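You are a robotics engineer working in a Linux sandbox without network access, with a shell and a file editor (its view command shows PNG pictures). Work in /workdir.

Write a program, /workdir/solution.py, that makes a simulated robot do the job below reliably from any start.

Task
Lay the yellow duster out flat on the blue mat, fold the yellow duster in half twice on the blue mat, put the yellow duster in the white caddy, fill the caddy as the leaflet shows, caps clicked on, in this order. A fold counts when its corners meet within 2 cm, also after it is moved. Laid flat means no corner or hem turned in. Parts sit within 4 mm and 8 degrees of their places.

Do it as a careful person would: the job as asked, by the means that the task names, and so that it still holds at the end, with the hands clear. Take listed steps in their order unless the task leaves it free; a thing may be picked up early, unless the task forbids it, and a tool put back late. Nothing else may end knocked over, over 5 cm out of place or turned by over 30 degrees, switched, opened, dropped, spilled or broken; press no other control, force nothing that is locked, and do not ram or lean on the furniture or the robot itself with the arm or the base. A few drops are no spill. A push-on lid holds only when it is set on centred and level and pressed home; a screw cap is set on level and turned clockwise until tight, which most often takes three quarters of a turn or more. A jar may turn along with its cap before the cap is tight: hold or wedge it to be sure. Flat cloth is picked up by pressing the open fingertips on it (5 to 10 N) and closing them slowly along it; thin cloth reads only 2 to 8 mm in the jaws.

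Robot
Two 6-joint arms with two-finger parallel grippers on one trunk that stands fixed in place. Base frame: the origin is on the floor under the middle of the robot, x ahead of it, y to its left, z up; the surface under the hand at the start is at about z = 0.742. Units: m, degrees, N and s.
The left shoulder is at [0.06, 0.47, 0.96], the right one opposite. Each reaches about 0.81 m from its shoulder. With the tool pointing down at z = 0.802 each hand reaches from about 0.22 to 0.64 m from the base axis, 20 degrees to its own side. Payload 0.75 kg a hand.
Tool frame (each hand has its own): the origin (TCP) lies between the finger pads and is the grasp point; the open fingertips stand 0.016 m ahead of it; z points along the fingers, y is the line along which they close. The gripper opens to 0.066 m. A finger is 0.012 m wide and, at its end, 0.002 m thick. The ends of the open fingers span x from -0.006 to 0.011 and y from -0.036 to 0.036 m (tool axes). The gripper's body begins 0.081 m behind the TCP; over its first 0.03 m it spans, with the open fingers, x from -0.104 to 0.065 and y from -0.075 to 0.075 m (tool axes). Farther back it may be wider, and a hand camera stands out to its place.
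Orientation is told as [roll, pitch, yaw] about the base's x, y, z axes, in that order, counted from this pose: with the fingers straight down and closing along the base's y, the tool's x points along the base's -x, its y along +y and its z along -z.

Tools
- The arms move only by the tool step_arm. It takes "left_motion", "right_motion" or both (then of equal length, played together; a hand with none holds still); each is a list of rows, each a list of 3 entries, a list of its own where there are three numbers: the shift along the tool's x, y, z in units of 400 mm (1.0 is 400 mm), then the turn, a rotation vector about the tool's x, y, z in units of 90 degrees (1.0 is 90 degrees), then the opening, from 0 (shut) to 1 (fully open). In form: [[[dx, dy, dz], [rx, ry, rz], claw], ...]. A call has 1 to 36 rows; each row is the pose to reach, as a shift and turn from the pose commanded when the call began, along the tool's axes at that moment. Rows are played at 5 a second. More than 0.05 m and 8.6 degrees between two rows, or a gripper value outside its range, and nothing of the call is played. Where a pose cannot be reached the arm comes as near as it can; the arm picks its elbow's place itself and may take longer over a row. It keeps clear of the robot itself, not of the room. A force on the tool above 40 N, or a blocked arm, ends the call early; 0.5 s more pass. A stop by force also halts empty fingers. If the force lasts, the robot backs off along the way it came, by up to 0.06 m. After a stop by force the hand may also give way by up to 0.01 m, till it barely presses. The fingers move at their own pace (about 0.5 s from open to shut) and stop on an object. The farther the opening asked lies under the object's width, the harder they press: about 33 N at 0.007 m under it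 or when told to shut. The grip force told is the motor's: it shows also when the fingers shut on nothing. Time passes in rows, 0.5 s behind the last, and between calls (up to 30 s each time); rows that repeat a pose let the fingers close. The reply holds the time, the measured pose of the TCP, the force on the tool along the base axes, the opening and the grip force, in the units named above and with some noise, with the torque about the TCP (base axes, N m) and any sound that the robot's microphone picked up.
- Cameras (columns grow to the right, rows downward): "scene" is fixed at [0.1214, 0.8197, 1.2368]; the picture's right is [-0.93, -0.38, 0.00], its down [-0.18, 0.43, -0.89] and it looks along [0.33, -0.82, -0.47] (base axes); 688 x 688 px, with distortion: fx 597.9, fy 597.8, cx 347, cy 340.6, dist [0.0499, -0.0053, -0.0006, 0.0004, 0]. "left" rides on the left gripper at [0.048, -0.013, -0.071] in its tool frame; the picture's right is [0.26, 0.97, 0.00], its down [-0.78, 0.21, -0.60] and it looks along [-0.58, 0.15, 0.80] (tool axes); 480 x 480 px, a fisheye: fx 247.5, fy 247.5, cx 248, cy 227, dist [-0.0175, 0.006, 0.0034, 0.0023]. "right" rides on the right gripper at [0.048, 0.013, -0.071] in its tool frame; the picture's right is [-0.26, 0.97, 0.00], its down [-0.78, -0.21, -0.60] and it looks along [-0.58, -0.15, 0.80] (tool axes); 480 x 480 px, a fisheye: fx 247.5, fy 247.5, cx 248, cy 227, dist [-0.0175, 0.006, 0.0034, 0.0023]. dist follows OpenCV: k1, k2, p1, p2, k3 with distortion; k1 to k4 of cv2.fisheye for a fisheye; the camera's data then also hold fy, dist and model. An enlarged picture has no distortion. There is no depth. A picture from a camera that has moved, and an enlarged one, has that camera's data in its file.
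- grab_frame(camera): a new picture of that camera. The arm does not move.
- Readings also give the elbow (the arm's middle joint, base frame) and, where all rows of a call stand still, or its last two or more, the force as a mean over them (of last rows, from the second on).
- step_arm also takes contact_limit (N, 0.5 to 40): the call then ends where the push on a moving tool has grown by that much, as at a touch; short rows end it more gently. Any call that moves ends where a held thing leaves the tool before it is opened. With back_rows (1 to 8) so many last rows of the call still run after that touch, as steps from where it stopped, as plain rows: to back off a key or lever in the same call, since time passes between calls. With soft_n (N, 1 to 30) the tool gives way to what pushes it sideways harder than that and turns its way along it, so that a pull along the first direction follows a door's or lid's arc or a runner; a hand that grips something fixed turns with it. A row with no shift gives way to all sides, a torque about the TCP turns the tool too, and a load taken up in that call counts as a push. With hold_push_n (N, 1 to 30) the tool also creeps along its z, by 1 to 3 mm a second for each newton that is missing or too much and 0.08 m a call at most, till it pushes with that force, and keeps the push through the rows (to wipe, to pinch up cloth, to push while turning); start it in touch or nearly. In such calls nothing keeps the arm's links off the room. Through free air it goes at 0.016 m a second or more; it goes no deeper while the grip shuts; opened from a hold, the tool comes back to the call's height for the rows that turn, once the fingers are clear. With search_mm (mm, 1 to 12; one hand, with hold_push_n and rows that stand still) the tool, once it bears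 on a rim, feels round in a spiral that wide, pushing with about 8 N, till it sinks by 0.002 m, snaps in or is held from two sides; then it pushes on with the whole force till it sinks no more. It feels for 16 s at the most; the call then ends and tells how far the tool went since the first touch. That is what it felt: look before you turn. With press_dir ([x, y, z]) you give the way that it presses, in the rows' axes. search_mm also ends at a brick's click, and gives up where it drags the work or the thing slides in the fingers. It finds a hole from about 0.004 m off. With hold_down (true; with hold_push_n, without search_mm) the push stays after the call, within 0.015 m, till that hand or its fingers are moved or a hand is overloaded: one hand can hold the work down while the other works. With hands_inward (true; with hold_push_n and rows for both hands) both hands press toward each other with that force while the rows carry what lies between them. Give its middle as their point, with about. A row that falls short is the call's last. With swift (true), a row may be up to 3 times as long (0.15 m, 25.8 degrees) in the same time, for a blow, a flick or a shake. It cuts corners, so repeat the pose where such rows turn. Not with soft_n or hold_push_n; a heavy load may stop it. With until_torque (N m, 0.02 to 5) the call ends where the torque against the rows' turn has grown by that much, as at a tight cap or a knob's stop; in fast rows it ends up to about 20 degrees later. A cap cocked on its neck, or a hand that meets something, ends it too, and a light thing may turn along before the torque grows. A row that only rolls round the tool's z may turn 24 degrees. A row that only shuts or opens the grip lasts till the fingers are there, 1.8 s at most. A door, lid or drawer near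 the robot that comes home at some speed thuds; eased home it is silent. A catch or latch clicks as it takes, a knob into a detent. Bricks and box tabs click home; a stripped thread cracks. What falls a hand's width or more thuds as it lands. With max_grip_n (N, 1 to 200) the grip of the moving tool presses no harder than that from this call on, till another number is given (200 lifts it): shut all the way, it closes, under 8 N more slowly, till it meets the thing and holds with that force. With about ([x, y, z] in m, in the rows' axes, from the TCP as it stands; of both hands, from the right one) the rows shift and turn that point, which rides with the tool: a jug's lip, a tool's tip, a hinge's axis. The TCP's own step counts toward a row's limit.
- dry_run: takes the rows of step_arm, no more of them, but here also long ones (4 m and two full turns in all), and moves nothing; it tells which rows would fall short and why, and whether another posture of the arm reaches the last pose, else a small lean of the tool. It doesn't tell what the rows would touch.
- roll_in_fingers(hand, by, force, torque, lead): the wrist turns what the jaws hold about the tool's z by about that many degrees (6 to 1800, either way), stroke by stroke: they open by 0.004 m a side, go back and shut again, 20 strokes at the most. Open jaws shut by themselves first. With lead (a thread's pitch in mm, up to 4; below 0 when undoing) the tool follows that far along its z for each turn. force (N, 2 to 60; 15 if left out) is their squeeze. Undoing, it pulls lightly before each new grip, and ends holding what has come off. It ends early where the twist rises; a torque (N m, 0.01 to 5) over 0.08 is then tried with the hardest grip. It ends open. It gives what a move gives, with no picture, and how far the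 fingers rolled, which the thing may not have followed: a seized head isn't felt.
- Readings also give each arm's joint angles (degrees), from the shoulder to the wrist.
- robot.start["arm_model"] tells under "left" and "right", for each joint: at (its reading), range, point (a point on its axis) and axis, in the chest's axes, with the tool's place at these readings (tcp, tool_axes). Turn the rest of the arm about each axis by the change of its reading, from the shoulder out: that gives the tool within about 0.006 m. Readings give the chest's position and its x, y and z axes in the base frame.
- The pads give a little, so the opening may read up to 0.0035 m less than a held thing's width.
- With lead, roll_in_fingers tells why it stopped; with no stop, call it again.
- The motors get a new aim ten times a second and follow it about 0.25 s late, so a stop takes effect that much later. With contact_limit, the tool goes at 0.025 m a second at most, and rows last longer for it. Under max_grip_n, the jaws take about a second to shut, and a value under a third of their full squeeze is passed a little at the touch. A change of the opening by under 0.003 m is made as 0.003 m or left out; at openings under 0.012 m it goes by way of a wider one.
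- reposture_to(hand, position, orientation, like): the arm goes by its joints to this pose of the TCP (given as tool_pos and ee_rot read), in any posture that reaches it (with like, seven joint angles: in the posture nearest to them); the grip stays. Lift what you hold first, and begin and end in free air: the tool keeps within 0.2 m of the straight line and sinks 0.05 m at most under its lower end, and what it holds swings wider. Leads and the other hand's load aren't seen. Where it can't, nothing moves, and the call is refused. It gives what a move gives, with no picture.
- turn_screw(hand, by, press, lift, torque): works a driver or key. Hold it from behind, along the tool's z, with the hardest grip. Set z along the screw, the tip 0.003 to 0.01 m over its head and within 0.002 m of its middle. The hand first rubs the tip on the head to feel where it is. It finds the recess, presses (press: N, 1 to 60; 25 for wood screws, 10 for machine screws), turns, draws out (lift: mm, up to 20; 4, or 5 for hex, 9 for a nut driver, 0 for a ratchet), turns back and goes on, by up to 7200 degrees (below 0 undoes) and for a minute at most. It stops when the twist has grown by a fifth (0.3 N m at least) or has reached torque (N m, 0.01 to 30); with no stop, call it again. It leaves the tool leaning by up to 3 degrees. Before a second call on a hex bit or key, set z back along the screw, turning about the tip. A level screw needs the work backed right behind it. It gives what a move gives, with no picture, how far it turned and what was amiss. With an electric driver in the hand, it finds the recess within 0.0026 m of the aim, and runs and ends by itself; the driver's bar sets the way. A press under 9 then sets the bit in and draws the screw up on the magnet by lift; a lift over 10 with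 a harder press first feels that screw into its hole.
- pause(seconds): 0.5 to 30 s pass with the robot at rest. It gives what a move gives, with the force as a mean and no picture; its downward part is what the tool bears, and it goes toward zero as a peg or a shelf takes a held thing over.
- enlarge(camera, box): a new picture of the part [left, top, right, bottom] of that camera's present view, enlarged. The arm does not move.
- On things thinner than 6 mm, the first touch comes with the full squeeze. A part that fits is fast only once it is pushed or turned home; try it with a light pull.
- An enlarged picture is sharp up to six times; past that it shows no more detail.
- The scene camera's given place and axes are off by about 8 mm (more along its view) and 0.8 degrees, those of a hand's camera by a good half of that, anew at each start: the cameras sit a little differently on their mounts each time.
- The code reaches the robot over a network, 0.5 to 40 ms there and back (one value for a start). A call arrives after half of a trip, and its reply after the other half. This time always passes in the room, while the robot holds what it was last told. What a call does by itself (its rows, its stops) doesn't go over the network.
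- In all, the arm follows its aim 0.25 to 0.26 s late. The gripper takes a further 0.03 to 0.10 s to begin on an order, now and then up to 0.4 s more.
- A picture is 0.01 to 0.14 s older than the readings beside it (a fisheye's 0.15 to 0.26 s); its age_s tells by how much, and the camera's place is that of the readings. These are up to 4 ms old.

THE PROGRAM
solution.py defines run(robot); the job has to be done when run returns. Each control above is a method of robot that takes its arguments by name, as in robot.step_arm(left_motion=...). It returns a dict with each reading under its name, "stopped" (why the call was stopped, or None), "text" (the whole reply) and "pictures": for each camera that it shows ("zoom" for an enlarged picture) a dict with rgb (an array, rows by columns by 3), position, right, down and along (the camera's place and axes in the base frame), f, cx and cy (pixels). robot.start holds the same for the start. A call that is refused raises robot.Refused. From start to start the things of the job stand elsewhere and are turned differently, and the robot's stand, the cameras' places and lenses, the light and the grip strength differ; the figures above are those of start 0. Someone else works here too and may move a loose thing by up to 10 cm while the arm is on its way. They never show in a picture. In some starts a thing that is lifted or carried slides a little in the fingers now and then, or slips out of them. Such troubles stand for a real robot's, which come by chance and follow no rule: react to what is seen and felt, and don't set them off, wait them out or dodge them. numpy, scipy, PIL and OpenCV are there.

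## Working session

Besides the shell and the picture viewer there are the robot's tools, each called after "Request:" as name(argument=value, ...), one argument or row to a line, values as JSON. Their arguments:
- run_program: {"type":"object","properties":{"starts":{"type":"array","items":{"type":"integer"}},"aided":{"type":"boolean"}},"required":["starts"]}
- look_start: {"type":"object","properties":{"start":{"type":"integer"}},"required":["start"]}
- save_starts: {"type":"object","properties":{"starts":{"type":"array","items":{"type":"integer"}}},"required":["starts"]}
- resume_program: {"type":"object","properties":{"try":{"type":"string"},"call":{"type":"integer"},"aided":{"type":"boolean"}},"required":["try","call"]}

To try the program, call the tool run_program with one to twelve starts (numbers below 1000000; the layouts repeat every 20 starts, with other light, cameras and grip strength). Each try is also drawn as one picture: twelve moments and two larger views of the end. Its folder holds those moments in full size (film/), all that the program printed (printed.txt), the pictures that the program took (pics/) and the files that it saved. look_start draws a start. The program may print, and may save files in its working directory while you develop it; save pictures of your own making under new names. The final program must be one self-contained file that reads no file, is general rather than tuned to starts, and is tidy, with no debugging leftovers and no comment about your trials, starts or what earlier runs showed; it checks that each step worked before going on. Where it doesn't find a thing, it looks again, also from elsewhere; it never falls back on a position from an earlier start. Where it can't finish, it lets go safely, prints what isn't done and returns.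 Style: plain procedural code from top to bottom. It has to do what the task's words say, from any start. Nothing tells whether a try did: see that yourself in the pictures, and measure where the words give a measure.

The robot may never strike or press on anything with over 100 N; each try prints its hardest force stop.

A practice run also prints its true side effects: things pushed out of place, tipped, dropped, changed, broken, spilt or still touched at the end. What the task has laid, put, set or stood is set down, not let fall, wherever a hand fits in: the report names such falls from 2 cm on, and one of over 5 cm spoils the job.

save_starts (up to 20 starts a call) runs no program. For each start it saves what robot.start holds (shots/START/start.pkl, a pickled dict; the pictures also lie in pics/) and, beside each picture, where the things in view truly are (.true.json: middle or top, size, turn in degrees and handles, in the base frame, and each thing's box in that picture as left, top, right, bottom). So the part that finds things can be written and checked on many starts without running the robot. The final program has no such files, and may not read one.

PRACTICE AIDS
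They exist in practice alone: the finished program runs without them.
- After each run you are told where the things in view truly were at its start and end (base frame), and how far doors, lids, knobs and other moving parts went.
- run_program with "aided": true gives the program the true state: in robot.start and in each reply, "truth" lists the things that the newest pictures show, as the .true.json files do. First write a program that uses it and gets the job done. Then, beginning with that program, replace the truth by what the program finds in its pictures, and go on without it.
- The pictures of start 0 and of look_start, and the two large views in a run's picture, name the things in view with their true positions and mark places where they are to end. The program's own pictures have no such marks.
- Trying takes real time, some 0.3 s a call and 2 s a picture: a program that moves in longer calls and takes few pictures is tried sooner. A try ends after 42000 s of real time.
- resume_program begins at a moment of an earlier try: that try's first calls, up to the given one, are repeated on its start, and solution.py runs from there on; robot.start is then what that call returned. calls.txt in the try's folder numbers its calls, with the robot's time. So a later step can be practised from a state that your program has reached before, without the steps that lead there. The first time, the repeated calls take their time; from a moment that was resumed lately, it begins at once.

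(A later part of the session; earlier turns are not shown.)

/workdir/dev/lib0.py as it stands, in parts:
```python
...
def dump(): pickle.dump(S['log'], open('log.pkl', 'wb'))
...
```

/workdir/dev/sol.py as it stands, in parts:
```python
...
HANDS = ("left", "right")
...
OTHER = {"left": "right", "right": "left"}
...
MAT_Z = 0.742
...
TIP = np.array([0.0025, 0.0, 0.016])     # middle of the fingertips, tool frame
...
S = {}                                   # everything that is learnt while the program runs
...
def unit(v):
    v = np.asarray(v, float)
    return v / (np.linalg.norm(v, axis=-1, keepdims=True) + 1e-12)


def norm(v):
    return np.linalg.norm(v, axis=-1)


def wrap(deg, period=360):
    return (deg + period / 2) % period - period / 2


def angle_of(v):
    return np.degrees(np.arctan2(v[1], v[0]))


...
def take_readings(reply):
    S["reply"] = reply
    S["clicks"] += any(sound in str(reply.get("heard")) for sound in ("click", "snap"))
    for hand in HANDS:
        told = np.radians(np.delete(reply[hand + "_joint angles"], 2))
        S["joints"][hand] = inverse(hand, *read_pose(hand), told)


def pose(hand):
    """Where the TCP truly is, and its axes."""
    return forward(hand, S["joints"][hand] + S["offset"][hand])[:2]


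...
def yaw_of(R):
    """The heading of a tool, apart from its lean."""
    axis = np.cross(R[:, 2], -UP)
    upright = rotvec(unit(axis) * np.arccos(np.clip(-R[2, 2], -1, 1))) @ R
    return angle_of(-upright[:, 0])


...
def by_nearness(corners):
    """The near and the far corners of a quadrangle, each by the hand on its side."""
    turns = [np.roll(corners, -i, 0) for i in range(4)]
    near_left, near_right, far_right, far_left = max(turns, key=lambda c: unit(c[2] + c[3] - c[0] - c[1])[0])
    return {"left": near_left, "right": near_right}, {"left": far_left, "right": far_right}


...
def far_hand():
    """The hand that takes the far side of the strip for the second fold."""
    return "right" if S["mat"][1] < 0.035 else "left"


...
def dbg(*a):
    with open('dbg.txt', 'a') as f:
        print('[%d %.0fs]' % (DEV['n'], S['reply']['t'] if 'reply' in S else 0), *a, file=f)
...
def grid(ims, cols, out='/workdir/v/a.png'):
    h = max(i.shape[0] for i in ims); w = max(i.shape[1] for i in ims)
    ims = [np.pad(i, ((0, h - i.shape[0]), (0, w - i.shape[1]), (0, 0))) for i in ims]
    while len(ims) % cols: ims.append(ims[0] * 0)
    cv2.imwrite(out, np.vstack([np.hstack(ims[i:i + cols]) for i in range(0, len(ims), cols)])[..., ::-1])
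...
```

```bash
cd /workdir; cat > dev/stat42.py <<'E'
import sys,glob,os,re
sys.path.insert(0,'/workdir/dev')
from sol import *
# second folds: corners at each stage
ims=[]
for d in sorted(sum([glob.glob('/workdir/runs/'+p) for p in sys.argv[2:]],[])):
    log,st=pickle.load(open(d+'/log.pkl','rb')); S.clear(); S.update(st); S['tables']={}; byn={l['n']:l for l in log}
    if far_hand()!=sys.argv[1]: continue
    on=False; pics=[]
    for l in open(d+'/dbg.txt'):
        t=re.match(r'\[(\d+) (\d+)s\] (.*)',l)
        if not t: continue
        n,_,r=t.groups(); n=int(n)
        if r.startswith('ORDER'): o=eval(r[6:])
        m=re.match(r'T (\w+) ([\d.]+) (\[[^\]]*\]) (\[\[.*\]\])',r)
        if m and m[1]=='ALIGNED': on=True; s=d[-13:-10]+d[-5:]+' '; pics=[]; hang=False
        if on and r.startswith('nip'): s+=' w'+'/'.join('%g'%round(float(x)*1000,1) for x in re.findall(r"\('\w', \d+, -?\d+, ([\d.]+)",l))
        if on and r.startswith('STOP'): s+=' STOP '+r[5:40]
        if on and m and m[1] in('lifted','hang','down','FOLD2'):
            C=np.array(eval(m[4]))[o]; f=lambda v:'%d,%d,%d'%tuple(v)
            s+='\n    %6s B1 %s  T1-B1 %s B2-B1 %s T2-B2 %s'%(m[1],f(C[1]),f(C[0]-C[1]),f(C[2]-C[1]),f(C[3]-C[2]))
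            if m[1]!='FOLD2':
                for h in HANDS:
                    p,R,_=byn[n]['aim'][h]; tip=p+R@TIP; s+='  %s tip %s z %s w%.1f'%(h[0],f((tip-[0,0,MAT_Z])*1000),np.round(R[:,2],2).tolist(),byn[n][h+'_grip_width']*1000)
                pics.append(d+'/peek_%04d.png'%(n+1))
            else: pics.append(d+'/snap_%04d.png'%n)
            hang|=m[1]=='hang'
            if m[1]=='FOLD2':
                on=False
                if hang: print(s); ims+=[cv2.resize(cv2.imread(f)[...,::-1],(300,300)) for f in pics]
grid(ims[:32],8)
E
python3 dev/stat42.py left '061_*' '062_*'
```

```text
061t5561  w3.2 w8.8/3.2
    lifted B1 359,-60,4  T1-B1 18,-12,-3 B2-B1 -2,275,-3 T2-B2 -7,-17,6  l tip 514,81,25 z [0.21, 0.0, -0.98] w7.0  r tip 378,74,27 z [0.67, 0.01, -0.74] w3.2
      hang B1 370,177,9  T1-B1 21,-34,-8 B2-B1 -11,-4,5 T2-B2 -13,21,22  l tip 516,175,159 z [0.21, 0.08, -0.98] w7.0  r tip 377,175,159 z [0.68, 0.42, -0.6] w3.2 STOP stopped in row 12 (left hand): the 
      down B1 358,134,1  T1-B1 38,-7,0 B2-B1 -15,5,4 T2-B2 -10,-19,5  l tip 516,0,20 z [0.33, -0.13, -0.93] w0.7  r tip 377,0,20 z [0.68, 0.04, -0.73] w3.2
     FOLD2 B1 358,134,1  T1-B1 38,-7,0 B2-B1 -15,6,4 T2-B2 -10,-20,6
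061t5562  w2.5 w9.8/3.1
    lifted B1 299,-63,3  T1-B1 8,-3,5 B2-B1 -11,269,0 T2-B2 8,-4,4  l tip 453,80,25 z [0.21, 0.0, -0.98] w7.8  r tip 320,69,27 z [0.67, 0.01, -0.74] w3.1
      hang B1 309,217,12  T1-B1 5,-16,-2 B2-B1 -8,8,7 T2-B2 7,7,4  l tip 455,201,159 z [0.21, 0.07, -0.98] w7.8  r tip 318,201,159 z [0.6, 0.48, -0.64] w2.8
      down B1 301,126,2  T1-B1 8,1,-1 B2-B1 -7,13,1 T2-B2 7,-2,3  l tip 455,0,20 z [0.25, 0.03, -0.97] w7.8  r tip 318,0,20 z [0.67, 0.02, -0.74] w2.8
     FOLD2 B1 301,126,2  T1-B1 8,1,-1 B2-B1 -7,13,1 T2-B2 7,-1,4
061t5572  w2.3 w9.2/2.3
    lifted B1 300,-60,1  T1-B1 11,-6,0 B2-B1 -9,275,5 T2-B2 5,-4,5  l tip 452,82,24 z [0.1, 0.0, -0.99] w7.8  r tip 310,75,26 z [0.54, 0.0, -0.84] w2.3
      hang B1 312,226,14  T1-B1 12,-22,-8 B2-B1 -16,12,8 T2-B2 6,5,4  l tip 453,205,159 z [0.1, 0.08, -0.99] w7.8  r tip 308,205,159 z [0.56, 0.52, -0.65] w2.3
      down B1 313,138,3  T1-B1 8,2,0 B2-B1 -18,2,7 T2-B2 8,0,6  l tip 453,0,20 z [0.15, -0.05, -0.99] w7.8  r tip 308,0,20 z [0.56, 0.05, -0.83] w2.1
     FOLD2 B1 313,138,3  T1-B1 8,2,-1 B2-B1 -18,3,7 T2-B2 8,-1,6
061t5572  w2.1 w0/1.8 STOP stopped in row 3 (left hand): the h w11.5
    lifted B1 324,-64,1  T1-B1 -14,23,9 B2-B1 9,309,2 T2-B2 7,-13,2  l tip 457,91,25 z [0.21, -0.01, -0.98] w3.5  r tip 329,94,27 z [0.67, 0.05, -0.74] w1.8
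      hang B1 391,104,1  T1-B1 -56,62,11 B2-B1 7,60,0 T2-B2 -73,55,31  l tip 459,197,159 z [0.21, 0.08, -0.97] w3.5  r tip 327,197,159 z [0.68, 0.45, -0.58] w1.8
      down B1 391,107,1  T1-B1 -54,-6,13 B2-B1 -1,41,4 T2-B2 -61,-14,9  l tip 459,0,20 z [0.25, -0.01, -0.97] w3.7  r tip 327,0,20 z [0.68, 0.13, -0.73] w1.8
     FOLD2 B1 391,107,1  T1-B1 -55,-3,9 B2-B1 -1,41,4 T2-B2 -62,-13,1
061t5578  w2.3 w9.7/2.3
    lifted B1 314,-78,10  T1-B1 17,-4,-2 B2-B1 -2,274,-9 T2-B2 13,-1,5  l tip 466,66,24 z [0.1, 0.0, -0.99] w1.9  r tip 328,55,26 z [0.5, 0.0, -0.87] w2.3
      hang B1 321,198,13  T1-B1 25,-15,-6 B2-B1 -1,10,9 T2-B2 13,12,2  l tip 468,198,159 z [0.1, 0.08, -0.99] w1.9  r tip 326,198,159 z [0.51, 0.52, -0.68] w2.3
      down B1 318,142,1  T1-B1 21,-1,0 B2-B1 -3,-2,1 T2-B2 17,7,5  l tip 468,0,20 z [0.19, -0.09, -0.98] w1.9  r tip 326,0,20 z [0.51, 0.04, -0.86] w2.3
     FOLD2 B1 318,142,1  T1-B1 21,-1,0 B2-B1 -3,-2,0 T2-B2 17,7,6
062t5581  w3 w7.6/3
    lifted B1 371,-62,1  T1-B1 8,-2,9 B2-B1 -21,273,2 T2-B2 12,1,1  l tip 509,88,25 z [0.21, 0.01, -0.98] w1.9  r tip 376,72,27 z [0.67, 0.04, -0.74] w2.9
      hang B1 386,188,17  T1-B1 -1,-24,-4 B2-B1 -21,-6,3 T2-B2 11,10,4  l tip 511,176,159 z [0.21, 0.07, -0.98] w1.9  r tip 374,176,159 z [0.68, 0.41, -0.61] w2.7
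      down B1 375,132,3  T1-B1 4,-1,-2 B2-B1 -13,10,-2 T2-B2 15,4,5  l tip 511,0,20 z [0.25, -0.18, -0.95] w1.9  r tip 374,0,20 z [0.68, 0.02, -0.73] w2.7
     FOLD2 B1 375,132,3  T1-B1 4,0,-2 B2-B1 -13,11,-2 T2-B2 14,3,6
062t5585  w3.7 w9/3.7
    lifted B1 292,-57,2  T1-B1 16,-12,8 B2-B1 2,271,-1 T2-B2 6,-16,11  l tip 447,81,25 z [0.21, -0.0, -0.98] w2.0  r tip 310,77,27 z [0.67, -0.0, -0.74] w3.5
      hang B1 311,187,11  T1-B1 27,-28,-10 B2-B1 1,27,-2 T2-B2 -4,7,21  l tip 449,205,159 z [0.21, 0.08, -0.97] w2.0  r tip 308,205,159 z [0.67, 0.46, -0.58] w3.5
      down B1 297,134,5  T1-B1 25,7,-4 B2-B1 0,2,1 T2-B2 -3,-13,10  l tip 449,0,20 z [0.25, 0.04, -0.97] w2.0  r tip 308,0,20 z [0.67, 0.05, -0.74] w3.5
     FOLD2 B1 297,134,5  T1-B1 25,7,-4 B2-B1 0,2,1 T2-B2 -3,-14,10
062t5598  w4.4 w1.5/4.4
    lifted B1 300,-93,4  T1-B1 8,0,1 B2-B1 -9,274,-1 T2-B2 20,2,3  l tip 455,57,25 z [0.21, 0.01, -0.98] w1.5  r tip 317,42,27 z [0.67, 0.04, -0.74] w4.1
      hang B1 294,208,14  T1-B1 8,-14,3 B2-B1 10,8,-1 T2-B2 22,8,9  l tip 457,202,159 z [0.21, 0.08, -0.98] w1.5  r tip 315,202,159 z [0.64, 0.47, -0.61] w4.1
      down B1 295,137,2  T1-B1 4,-14,-1 B2-B1 3,4,6 T2-B2 25,-2,5  l tip 457,0,20 z [0.21, -0.01, -0.98] w1.5  r tip 315,0,20 z [0.67, 0.03, -0.74] w3.7
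     FOLD2 B1 294,137,2  T1-B1 5,-14,-1 B2-B1 4,4,6 T2-B2 24,-2,5
```

View /workdir/v/a.png

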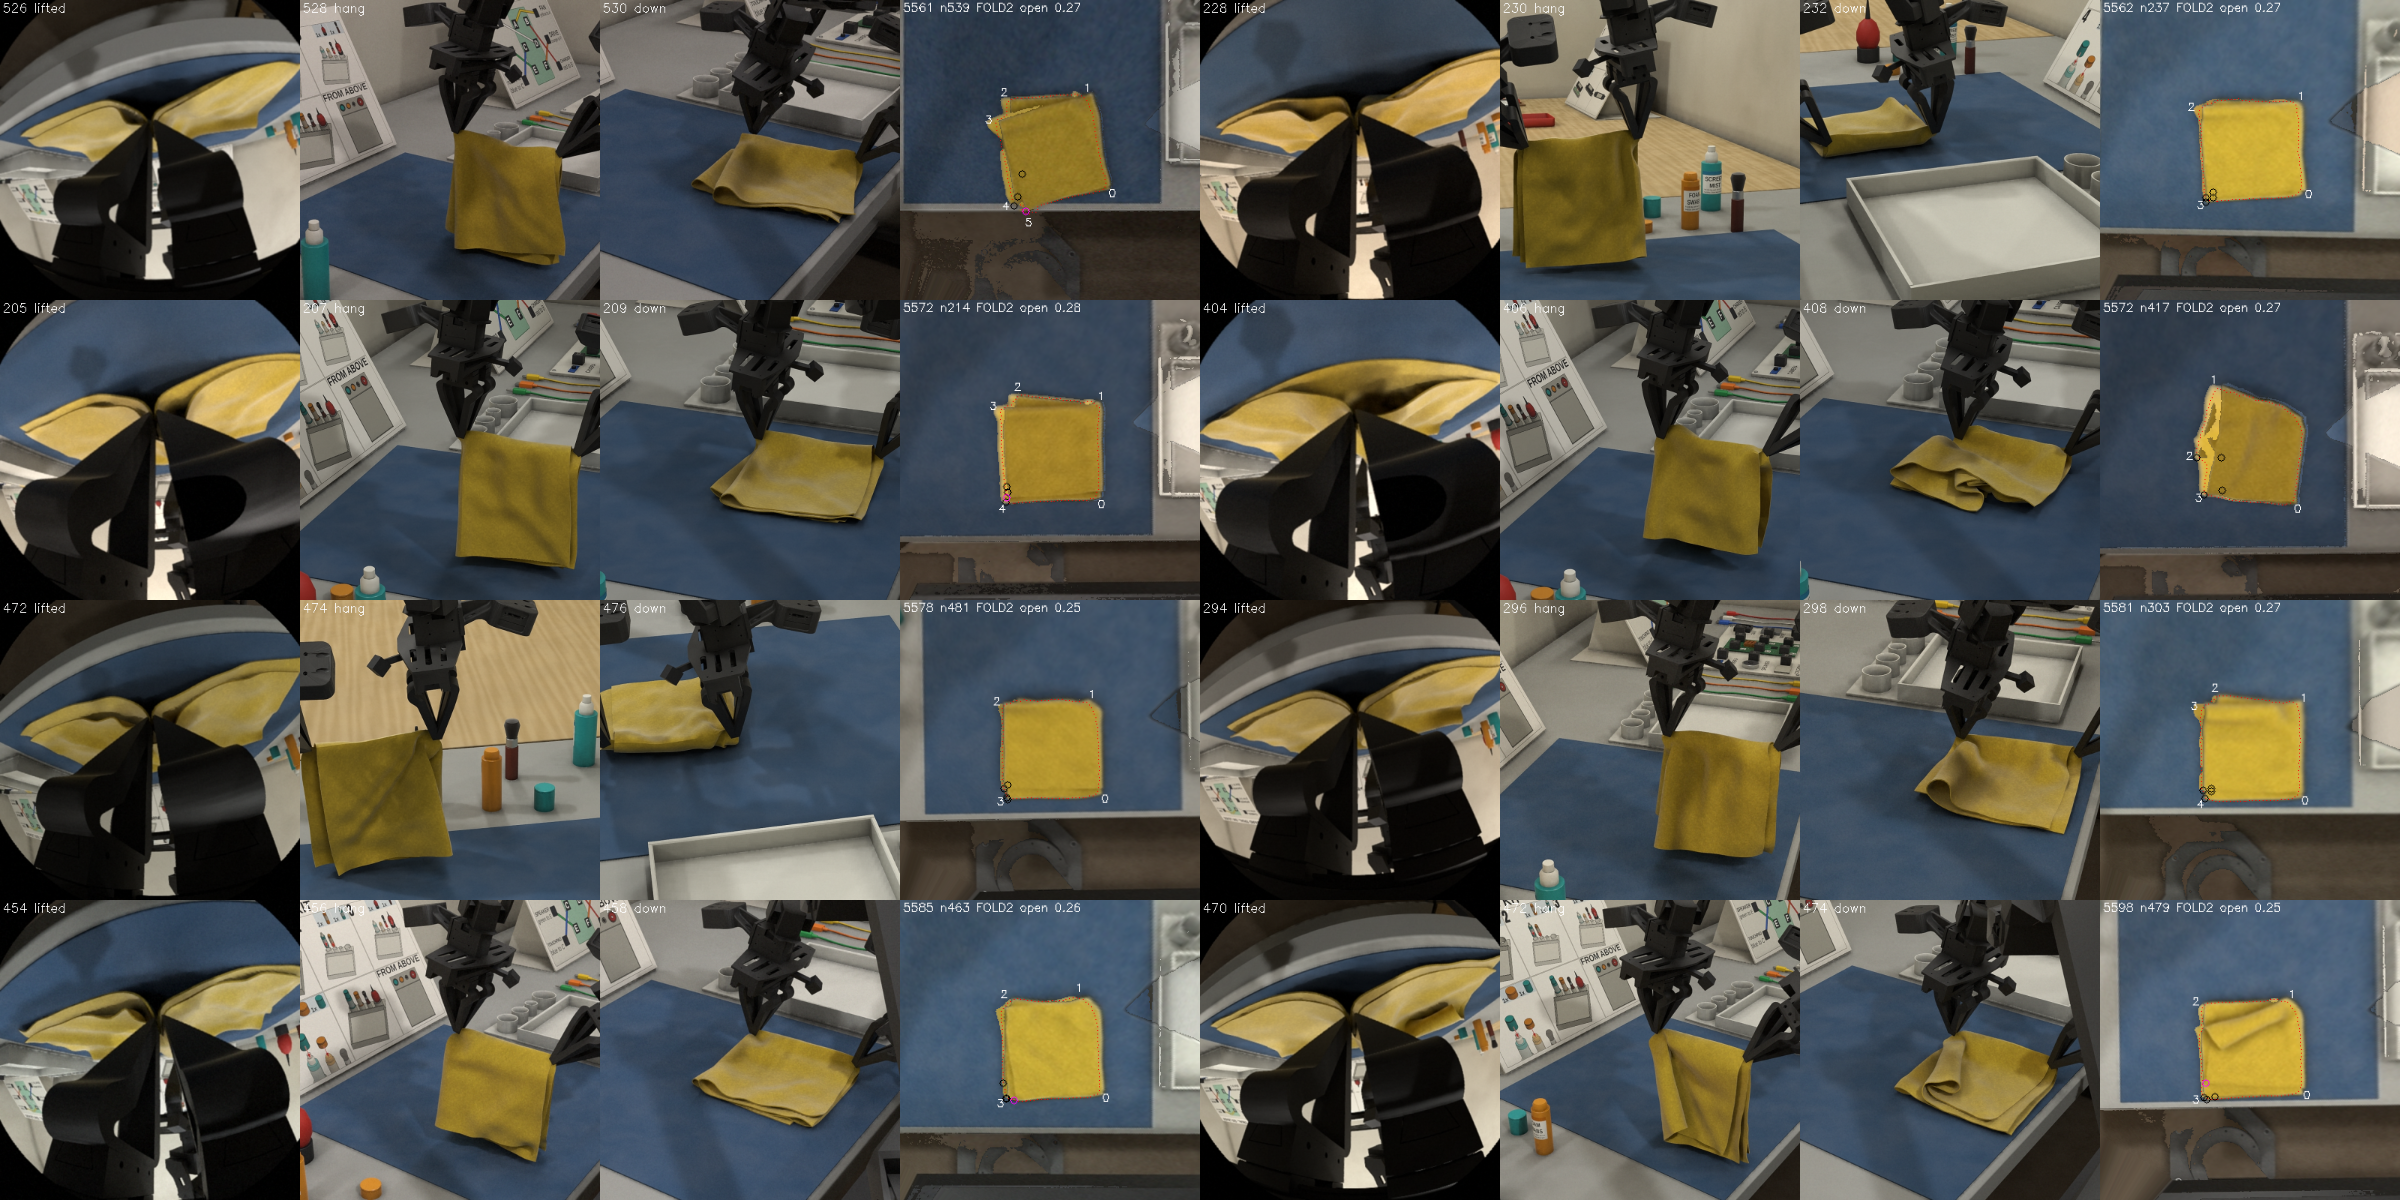

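```bash
cd /workdir; python3 dev/stat42.py right '062_*' | cut -c1-190 | grep -v FOLD2; cat > dev/stat43.py <<'E'
import sys,glob,os,re
sys.path.insert(0,'/workdir/dev')
from sol import *
rows=[]
for d in sorted(sum([glob.glob('/workdir/runs/'+p) for p in sys.argv[1:]],[])):
    try: log,st=pickle.load(open(d+'/log.pkl','rb'))
    except Exception: continue
    S.clear(); S.update(st); S['tables']={}; S.setdefault('adrift',set()); byn={l['n']:l for l in log}; on=False
    outer=far_hand(); inner=OTHER[outer]
    def tip(n,h):
        take_readings(byn[n]); p,R=pose(h); return (p+R@TIP)[:2], R
    for l in open(d+'/dbg.txt'):
        t=re.match(r'\[(\d+) (\d+)s\] (.*)',l)
        if not t: continue
        n,_,r=t.groups(); n=int(n)
        if r.startswith('ORDER'): o=eval(r[6:])
        m=re.match(r'T (\w+) ([\d.]+) (\[[^\]]*\]) (\[\[.*\]\])',r)
        if m and m[1]=='ALIGNED':
            on=True; A=np.array(eval(m[4]),float)[o]; hang=False; nips=[]
            try: c=pickle.load(open(d+'/cloth_%04d.pkl'%n,'rb'))
            except Exception: on=False
        if on and r.startswith('nip'): nips.append(n)
        if on and m and m[1]=='lifted': wl={h:byn[n][h+'_grip_width']*1000 for h in HANDS}
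        if on and m and m[1]=='hang': hang=True
        if on and m and m[1]=='FOLD2':
            on=False
            if not hang or len(nips)!=2: continue
            F=np.array(eval(m[4]),float)[o]
            near,far=by_nearness(c['corners']); along=unit(A[2,:2]-A[1,:2]); mid=(A[1,:2]+A[2,:2])/2
            N0,RN=tip(nips[0]-1,inner); C0,RC=tip(nips[0]-1,outer); N1,_=tip(nips[0],inner); C1,_=tip(nips[1],outer)
            y=lambda p:(p*1000-mid)@along
            row=dict(run=d[-13:-10]+d[-5:],far=outer[0],N0=y(N0),N1=y(N1),C0=y(C0),C1=y(C1),sn=y((near['left']+near['right'])/2),sf=y((far['left']+far['right'])/2),
                     yawN=wrap(yaw_of(RN)-angle_of(along)+90,180),yawC=wrap(yaw_of(RC)-angle_of(along)+90,180),wN=wl[inner],wC=wl[outer],sx=(F[2]-F[1])[0],sy=(F[2]-F[1])[1],t1x=(F[0]-F[1])[0],t1y=(F[0]-F[1])[1],t2x=(F[3]-F[2])[0],t2y=(F[3]-F[2])[1],
                     a1x=(A[0]-A[1])[0],a1y=(A[0]-A[1])[1],a2x=(A[3]-A[2])[0],a2y=(A[3]-A[2])[1],spread=max(norm(a-b) for a in F for b in F))
            rows.append(row)
print(*['%5s'%k for k in rows[0]])
for r in sorted(rows,key=lambda r:r['far']): print(*[x if isinstance(x,str) else '%5.1f'%x for x in r.values()])
pickle.dump(rows,open('/tmp/r43.pkl','wb'))
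E
python3 dev/stat43.py '061_*' '062_*'
```

```text
062t5583  w4.1 w4.1/9
    lifted B1 360,-199,1  T1-B1 5,0,7 B2-B1 -3,273,2 T2-B2 11,2,3  l tip 376,-59,27 z [0.71, 0.02, -0.71] w3.8  r tip 512,-60,25 z [0.22, 0.0, -0.98] w6.7
      hang B1 364,101,9  T1-B1 4,-26,3 B2-B1 12,-1,2 T2-B2 4,8,4  l tip 374,90,159 z [0.72, 0.08, -0.69] w3.8  r tip 513,90,159 z [0.46, 0.48, -0.75] w2.3
      down B1 363,34,3  T1-B1 10,1,-2 B2-B1 4,6,2 T2-B2 6,5,3  l tip 374,-99,20 z [0.72, -0.04, -0.7] w3.8  r tip 513,-100,20 z [0.22, 0.09, -0.97] w2.3
062t5583  w5.8 w5.8/8.4
    lifted B1 352,-206,4  T1-B1 8,4,2 B2-B1 0,270,14 T2-B2 6,0,-4  l tip 369,-68,27 z [0.71, 0.04, -0.71] w2.9  r tip 506,-66,25 z [0.21, 0.01, -0.98] w2.0
      hang B1 351,89,23  T1-B1 3,0,12 B2-B1 22,37,1 T2-B2 -9,0,4  l tip 368,94,159 z [0.71, 0.09, -0.7] w2.9  r tip 508,94,159 z [0.45, 0.49, -0.75] w2.0
      down B1 352,24,1  T1-B1 2,-11,0 B2-B1 10,16,12 T2-B2 -1,-2,1  l tip 368,-99,20 z [0.67, -0.03, -0.74] w2.9  r tip 508,-100,20 z [0.21, 0.09, -0.97] w2.0
062t5590  w3.7 w3.7/8.8
    lifted B1 288,-156,1  T1-B1 5,0,2 B2-B1 8,275,0 T2-B2 5,-4,6  l tip 309,-16,27 z [0.67, -0.02, -0.74] w3.7  r tip 446,-26,25 z [0.21, -0.01, -0.98] w7.5
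      hang B1 303,145,12  T1-B1 0,-10,2 B2-B1 -4,1,-1 T2-B2 3,9,8  l tip 307,130,159 z [0.67, 0.09, -0.74] w3.7  r tip 448,130,159 z [0.33, 0.55, -0.77] w2.4
      down B1 296,32,2  T1-B1 1,-4,-1 B2-B1 -6,6,1 T2-B2 3,-3,7  l tip 307,-99,20 z [0.67, 0.03, -0.74] w3.7  r tip 448,-100,20 z [0.21, 0.09, -0.97] w2.4
062t5590  w4.1 w4.1/8.5
    lifted B1 296,-160,3  T1-B1 7,-1,1 B2-B1 -1,275,1 T2-B2 10,-2,4  l tip 316,-21,27 z [0.67, 0.01, -0.74] w3.7  r tip 452,-25,25 z [0.21, 0.0, -0.98] w2.0
      hang B1 296,136,12  T1-B1 7,-2,1 B2-B1 -7,23,4 T2-B2 21,-3,0  l tip 314,130,159 z [0.67, 0.1, -0.74] w3.7  r tip 454,130,159 z [0.37, 0.54, -0.75] w2.0
      down B1 303,40,1  T1-B1 7,-6,0 B2-B1 -12,1,2 T2-B2 24,1,6  l tip 314,-99,20 z [0.7, 0.03, -0.71] w3.7  r tip 454,-100,20 z [0.21, 0.1, -0.97] w2.0
062t5591  w3.8 w3.8/8.3
    lifted B1 292,-151,1  T1-B1 4,1,4 B2-B1 10,274,0 T2-B2 6,-2,6  l tip 316,-13,27 z [0.67, -0.0, -0.74] w3.7  r tip 451,-21,25 z [0.21, -0.0, -0.98] w1.9
      hang B1 310,136,11  T1-B1 2,-9,2 B2-B1 -2,12,0 T2-B2 7,13,8  l tip 315,130,159 z [0.67, 0.1, -0.74] w3.7  r tip 453,130,159 z [0.37, 0.54, -0.75] w1.9
      down B1 319,35,3  T1-B1 0,-3,-2 B2-B1 -12,7,-1 T2-B2 10,-1,11  l tip 315,-99,20 z [0.67, 0.0, -0.74] w3.7  r tip 453,-100,20 z [0.21, 0.1, -0.97] w1.9
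062t5593  w4.5 w4.5/8.6
    lifted B1 299,-149,5  T1-B1 6,-1,0 B2-B1 0,271,-4 T2-B2 8,1,5  l tip 317,-12,27 z [0.67, -0.01, -0.74] w4.3  r tip 454,-18,25 z [0.21, -0.0, -0.98] w1.9
      hang B1 321,129,13  T1-B1 6,-1,-1 B2-B1 -4,12,-4 T2-B2 7,17,5  l tip 316,130,159 z [0.67, 0.08, -0.74] w4.2  r tip 456,130,159 z [0.33, 0.58, -0.74] w1.8
      down B1 322,38,2  T1-B1 -1,-3,-1 B2-B1 -14,9,1 T2-B2 6,0,6  l tip 316,-99,20 z [0.67, 0.02, -0.74] w4.3  r tip 456,-100,20 z [0.21, 0.09, -0.97] w1.9
062t5595  w4 w4/8.4
    lifted B1 300,-160,5  T1-B1 6,0,1 B2-B1 5,271,0 T2-B2 13,2,-2  l tip 316,-20,27 z [0.67, -0.01, -0.74] w3.4  r tip 455,-27,25 z [0.21, -0.0, -0.98] w2.0
      hang B1 309,134,10  T1-B1 6,-1,2 B2-B1 2,13,4 T2-B2 10,3,2  l tip 315,130,159 z [0.67, 0.08, -0.74] w3.4  r tip 456,130,159 z [0.33, 0.58, -0.74] w2.0
      down B1 313,38,2  T1-B1 3,-8,-1 B2-B1 -1,1,8 T2-B2 8,3,-1  l tip 315,-99,20 z [0.67, 0.02, -0.74] w3.4  r tip 456,-100,20 z [0.21, 0.09, -0.97] w2.0
062t5596  w3.5 w3.5/8.2
    lifted B1 307,-161,1  T1-B1 5,1,7 B2-B1 -9,273,0 T2-B2 4,-1,5  l tip 319,-21,27 z [0.67, 0.01, -0.74] w3.4  r tip 456,-22,25 z [0.21, 0.0, -0.98] w6.8
      hang B1 307,142,13  T1-B1 3,-12,0 B2-B1 -1,9,0 T2-B2 5,4,3  l tip 318,130,159 z [0.67, 0.09, -0.74] w3.4  r tip 457,130,159 z [0.33, 0.58, -0.74] w2.3
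      down B1 309,37,3  T1-B1 4,-2,-2 B2-B1 -3,8,1 T2-B2 4,-1,6  l tip 318,-99,20 z [0.67, 0.02, -0.74] w3.5  r tip 457,-100,20 z [0.21, 0.09, -0.97] w2.5
062t5597  w3.6 w3.6/8.6
    lifted B1 313,-196,1  T1-B1 8,0,3 B2-B1 1,275,0 T2-B2 5,-4,7  l tip 329,-57,27 z [0.67, -0.01, -0.74] w3.3  r tip 467,-64,25 z [0.21, -0.0, -0.98] w1.7
      hang B1 331,129,11  T1-B1 8,-4,4 B2-B1 6,0,0 T2-B2 6,21,6  l tip 327,123,159 z [0.67, 0.08, -0.74] w3.3  r tip 469,123,159 z [0.33, 0.58, -0.74] w1.7
      down B1 332,34,2  T1-B1 7,-3,-1 B2-B1 -11,9,-1 T2-B2 4,-2,10  l tip 327,-99,20 z [0.7, 0.02, -0.71] w3.3  r tip 469,-100,20 z [0.21, 0.09, -0.97] w1.7
062t5597  w3.6 w3.6/7.9
    lifted B1 314,-189,9  T1-B1 4,-4,-1 B2-B1 3,270,-8 T2-B2 9,-9,17  l tip 331,-54,27 z [0.67, -0.0, -0.74] w3.6  r tip 468,-60,25 z [0.21, -0.0, -0.98] w2.0
      hang B1 331,114,11  T1-B1 -1,-1,1 B2-B1 2,17,-2 T2-B2 8,16,12  l tip 330,122,159 z [0.67, 0.09, -0.74] w3.6  r tip 470,122,159 z [0.33, 0.58, -0.74] w2.0
      down B1 324,40,1  T1-B1 3,-8,0 B2-B1 2,4,3 T2-B2 9,-6,17  l tip 330,-99,20 z [0.67, -0.01, -0.74] w3.6  r tip 470,-100,20 z [0.21, 0.09, -0.97] w2.0
062t5599  w2.9 w2.9/8.3
    lifted B1 303,-166,1  T1-B1 7,0,5 B2-B1 -4,272,1 T2-B2 5,-1,10  l tip 317,-29,27 z [0.67, 0.02, -0.74] w2.8  r tip 456,-30,25 z [0.21, 0.01, -0.98] w2.0
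      hang B1 314,144,14  T1-B1 0,-18,4 B2-B1 7,-2,0 T2-B2 0,21,7  l tip 316,130,159 z [0.67, 0.09, -0.74] w2.8  r tip 458,130,159 z [0.33, 0.58, -0.74] w2.0
      down B1 317,38,5  T1-B1 1,-6,-4 B2-B1 2,8,-2 T2-B2 2,0,12  l tip 316,-99,20 z [0.67, 0.02, -0.74] w2.9  r tip 458,-100,20 z [0.21, 0.09, -0.97] w2.0
  run   far    N0    N1    C0    C1    sn    sf  yawN  yawC    wN    wC    sx    sy   t1x   t1y   t2x   t2y   a1x   a1y   a2x   a2y spread
061t5561 l   1.9   4.2   2.8  -0.9  -3.9  -0.8   1.3   0.9   3.2   7.0 -15.0   6.0  38.0  -7.0 -10.0 -20.0   2.0  -8.0  -7.0 -12.0  64.2
061t5562 l   6.0   6.7   3.6   4.8  -3.5   2.1   0.7  -0.4   3.1   7.8  -7.0  13.0   8.0   1.0   7.0  -1.0   4.0  -6.0  -3.0  -8.0  19.3
061t5572 l   0.4   2.2  -0.8  -3.2  -3.3  -3.8   0.4  -0.2   2.3   7.8 -18.0   3.0   8.0   2.0   8.0  -1.0   2.0  -4.0   5.0  -6.0  27.2
061t5578 l   0.9   2.1   4.6   5.5  -2.4   2.2   0.7   0.4   2.3   1.9  -3.0  -2.0  21.0  -1.0  17.0   7.0   5.0  -4.0   1.0  -7.0  24.0
062t5581 l  -0.3   1.2   1.0  -1.5  -5.6  -1.8   0.2  -0.2   2.9   1.9 -13.0  11.0   4.0   0.0  14.0   3.0   3.0  -9.0   4.0  -8.0  20.2
062t5585 l   7.4  10.5   0.4  -0.9  -6.1  -2.5   0.3  -0.4   3.5   2.0   0.0   2.0  25.0   7.0  -3.0 -14.0   5.0  -7.0   1.0  -7.0  37.0
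062t5598 l   6.3   8.2   5.4   4.6   2.6   3.6   0.3   0.1   4.1   1.5   4.0   4.0   5.0 -14.0  24.0  -2.0   4.0   2.0  14.0  10.0  30.5
061t5560 r  -1.8  -5.4  -0.8   0.4  -0.9   0.7  -0.8  -0.0   3.9   2.0  -6.0   8.0   2.0  -3.0   5.0  -1.0   1.0  -5.0  -5.0  -5.0  13.8
061t5560 r  -0.4  -5.4  -1.2  -0.6  -2.1  -2.6  -0.2   0.5   3.1   2.0 -12.0   8.0   6.0   3.0  11.0   1.0   3.0  -6.0  -2.0  -7.0  18.7
061t5563 r  -7.9 -10.3   6.9   7.0  -6.3   8.5   4.0  11.3   3.6   2.1  22.0  27.0  19.0  11.0  -8.0   0.0   4.0  -7.0 -18.0 -10.0  34.9
061t5564 r  -2.7  -7.6   5.8   5.6  -2.6   4.6   0.2   0.6   3.4   1.8   1.0   2.0   2.0  -6.0  10.0   3.0   5.0  -5.0  -2.0  -6.0  15.8
061t5566 r  -5.0  -7.4   3.0   1.5  -3.4   0.8  -1.6  -0.4   3.6   7.8  -1.0   4.0   0.0 -11.0   2.0   0.0   2.0  -6.0   0.0  -7.0  17.5
061t5568 r  -1.5  -4.8   3.8   1.5  -1.7   2.4  -0.3   0.6   3.9   8.4   1.0   4.0   3.0  -9.0  -1.0  -2.0   2.0  -4.0   0.0  -5.0  14.5
061t5574 r   0.9  -3.1  -2.0  -4.4  -2.8  -2.4   0.2  -0.0   4.0   8.6  56.0  10.0  25.0 -33.0  46.0 -13.0   2.0  -5.0   0.0  -8.0 102.2
061t5574 r   0.1  -2.9  -2.8  -5.4  -1.6  -4.1  -0.8  -0.0   4.0   1.8  -5.0   3.0   4.0  -6.0  10.0   1.0   6.0  -2.0   1.0  -8.0  15.0
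061t5577 r  -5.3  -6.7   0.3   0.9  -1.8  -1.2  -1.1   0.1   3.2   1.8 -10.0   8.0   5.0  -3.0   5.0  -1.0   4.0  -3.0   0.0  -4.0  18.6
062t5583 r  -4.7  -5.2   3.8   4.0  -3.2   2.0  -0.3   0.8   3.8   6.7   3.0   6.0  10.0   1.0   7.0   5.0   2.0  -4.0   1.0  -8.0  15.7
062t5583 r  -1.5  -0.9   8.2   6.3  -0.2   7.2   1.8   2.5   2.9   2.0  11.0  16.0   2.0 -11.0  -1.0  -2.0   7.0  -3.0   3.0  -1.0  31.3
062t5590 r  -0.6  -3.9  -1.5  -2.3  -3.2  -1.7  -0.9  -0.1   3.7   7.5  -7.0   6.0   1.0  -5.0   4.0  -3.0   0.0  -5.0  -3.0  -9.0  13.7
062t5590 r   0.0  -3.4  -1.7  -0.5  -3.4  -0.9  -0.2   0.0   3.7   2.0 -12.0   1.0   7.0  -6.0  24.0   2.0   4.0  -4.0   1.0  -9.0  24.8
062t5591 r  -1.7  -4.5   1.8  -0.7  -5.2   0.2   0.5   1.1   3.7   1.9 -12.0   7.0   0.0  -3.0  10.0  -1.0  -2.0  -7.0  -2.0  -8.0  15.7
062t5593 r  -0.9  -6.4   0.9   1.2   0.3   0.3  -0.6  -0.1   4.3   1.9 -14.0   9.0  -1.0  -3.0   6.0  -1.0   2.0   0.0   0.0  -5.0  17.9
062t5595 r  -2.4  -4.9   1.9   3.8  -2.4   1.3  -0.4  -0.1   3.4   2.0  -1.0   1.0   3.0  -8.0   8.0   3.0   4.0  -3.0   2.0  -6.0  15.0
062t5596 r   0.8  -3.9  -0.6   1.0  -1.7  -0.5  -1.5  -0.8   3.4   6.8  -3.0   8.0   4.0  -2.0   4.0  -1.0  -3.0  -4.0   1.0  -3.0  13.1
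062t5597 r  -2.0  -6.1   0.1  -0.1  -0.5  -0.9  -0.9  -0.4   3.3   1.7 -11.0   9.0   7.0  -3.0   4.0  -2.0   1.0  -5.0  -1.0  -8.0  21.6
062t5597 r  -2.9  -3.8   2.4   4.9  -0.3   1.2  -0.7   0.2   3.6   2.0   2.0   4.0   3.0  -8.0   9.0  -5.0   3.0  -3.0   0.0  -9.0  22.8
062t5599 r  -3.5  -3.3  -0.0  -2.6  -1.6  -0.8  -1.5  -0.3   2.8   2.0   2.0   8.0   1.0  -6.0   2.0   0.0   5.0  -5.0   1.0  -5.0  20.0
```

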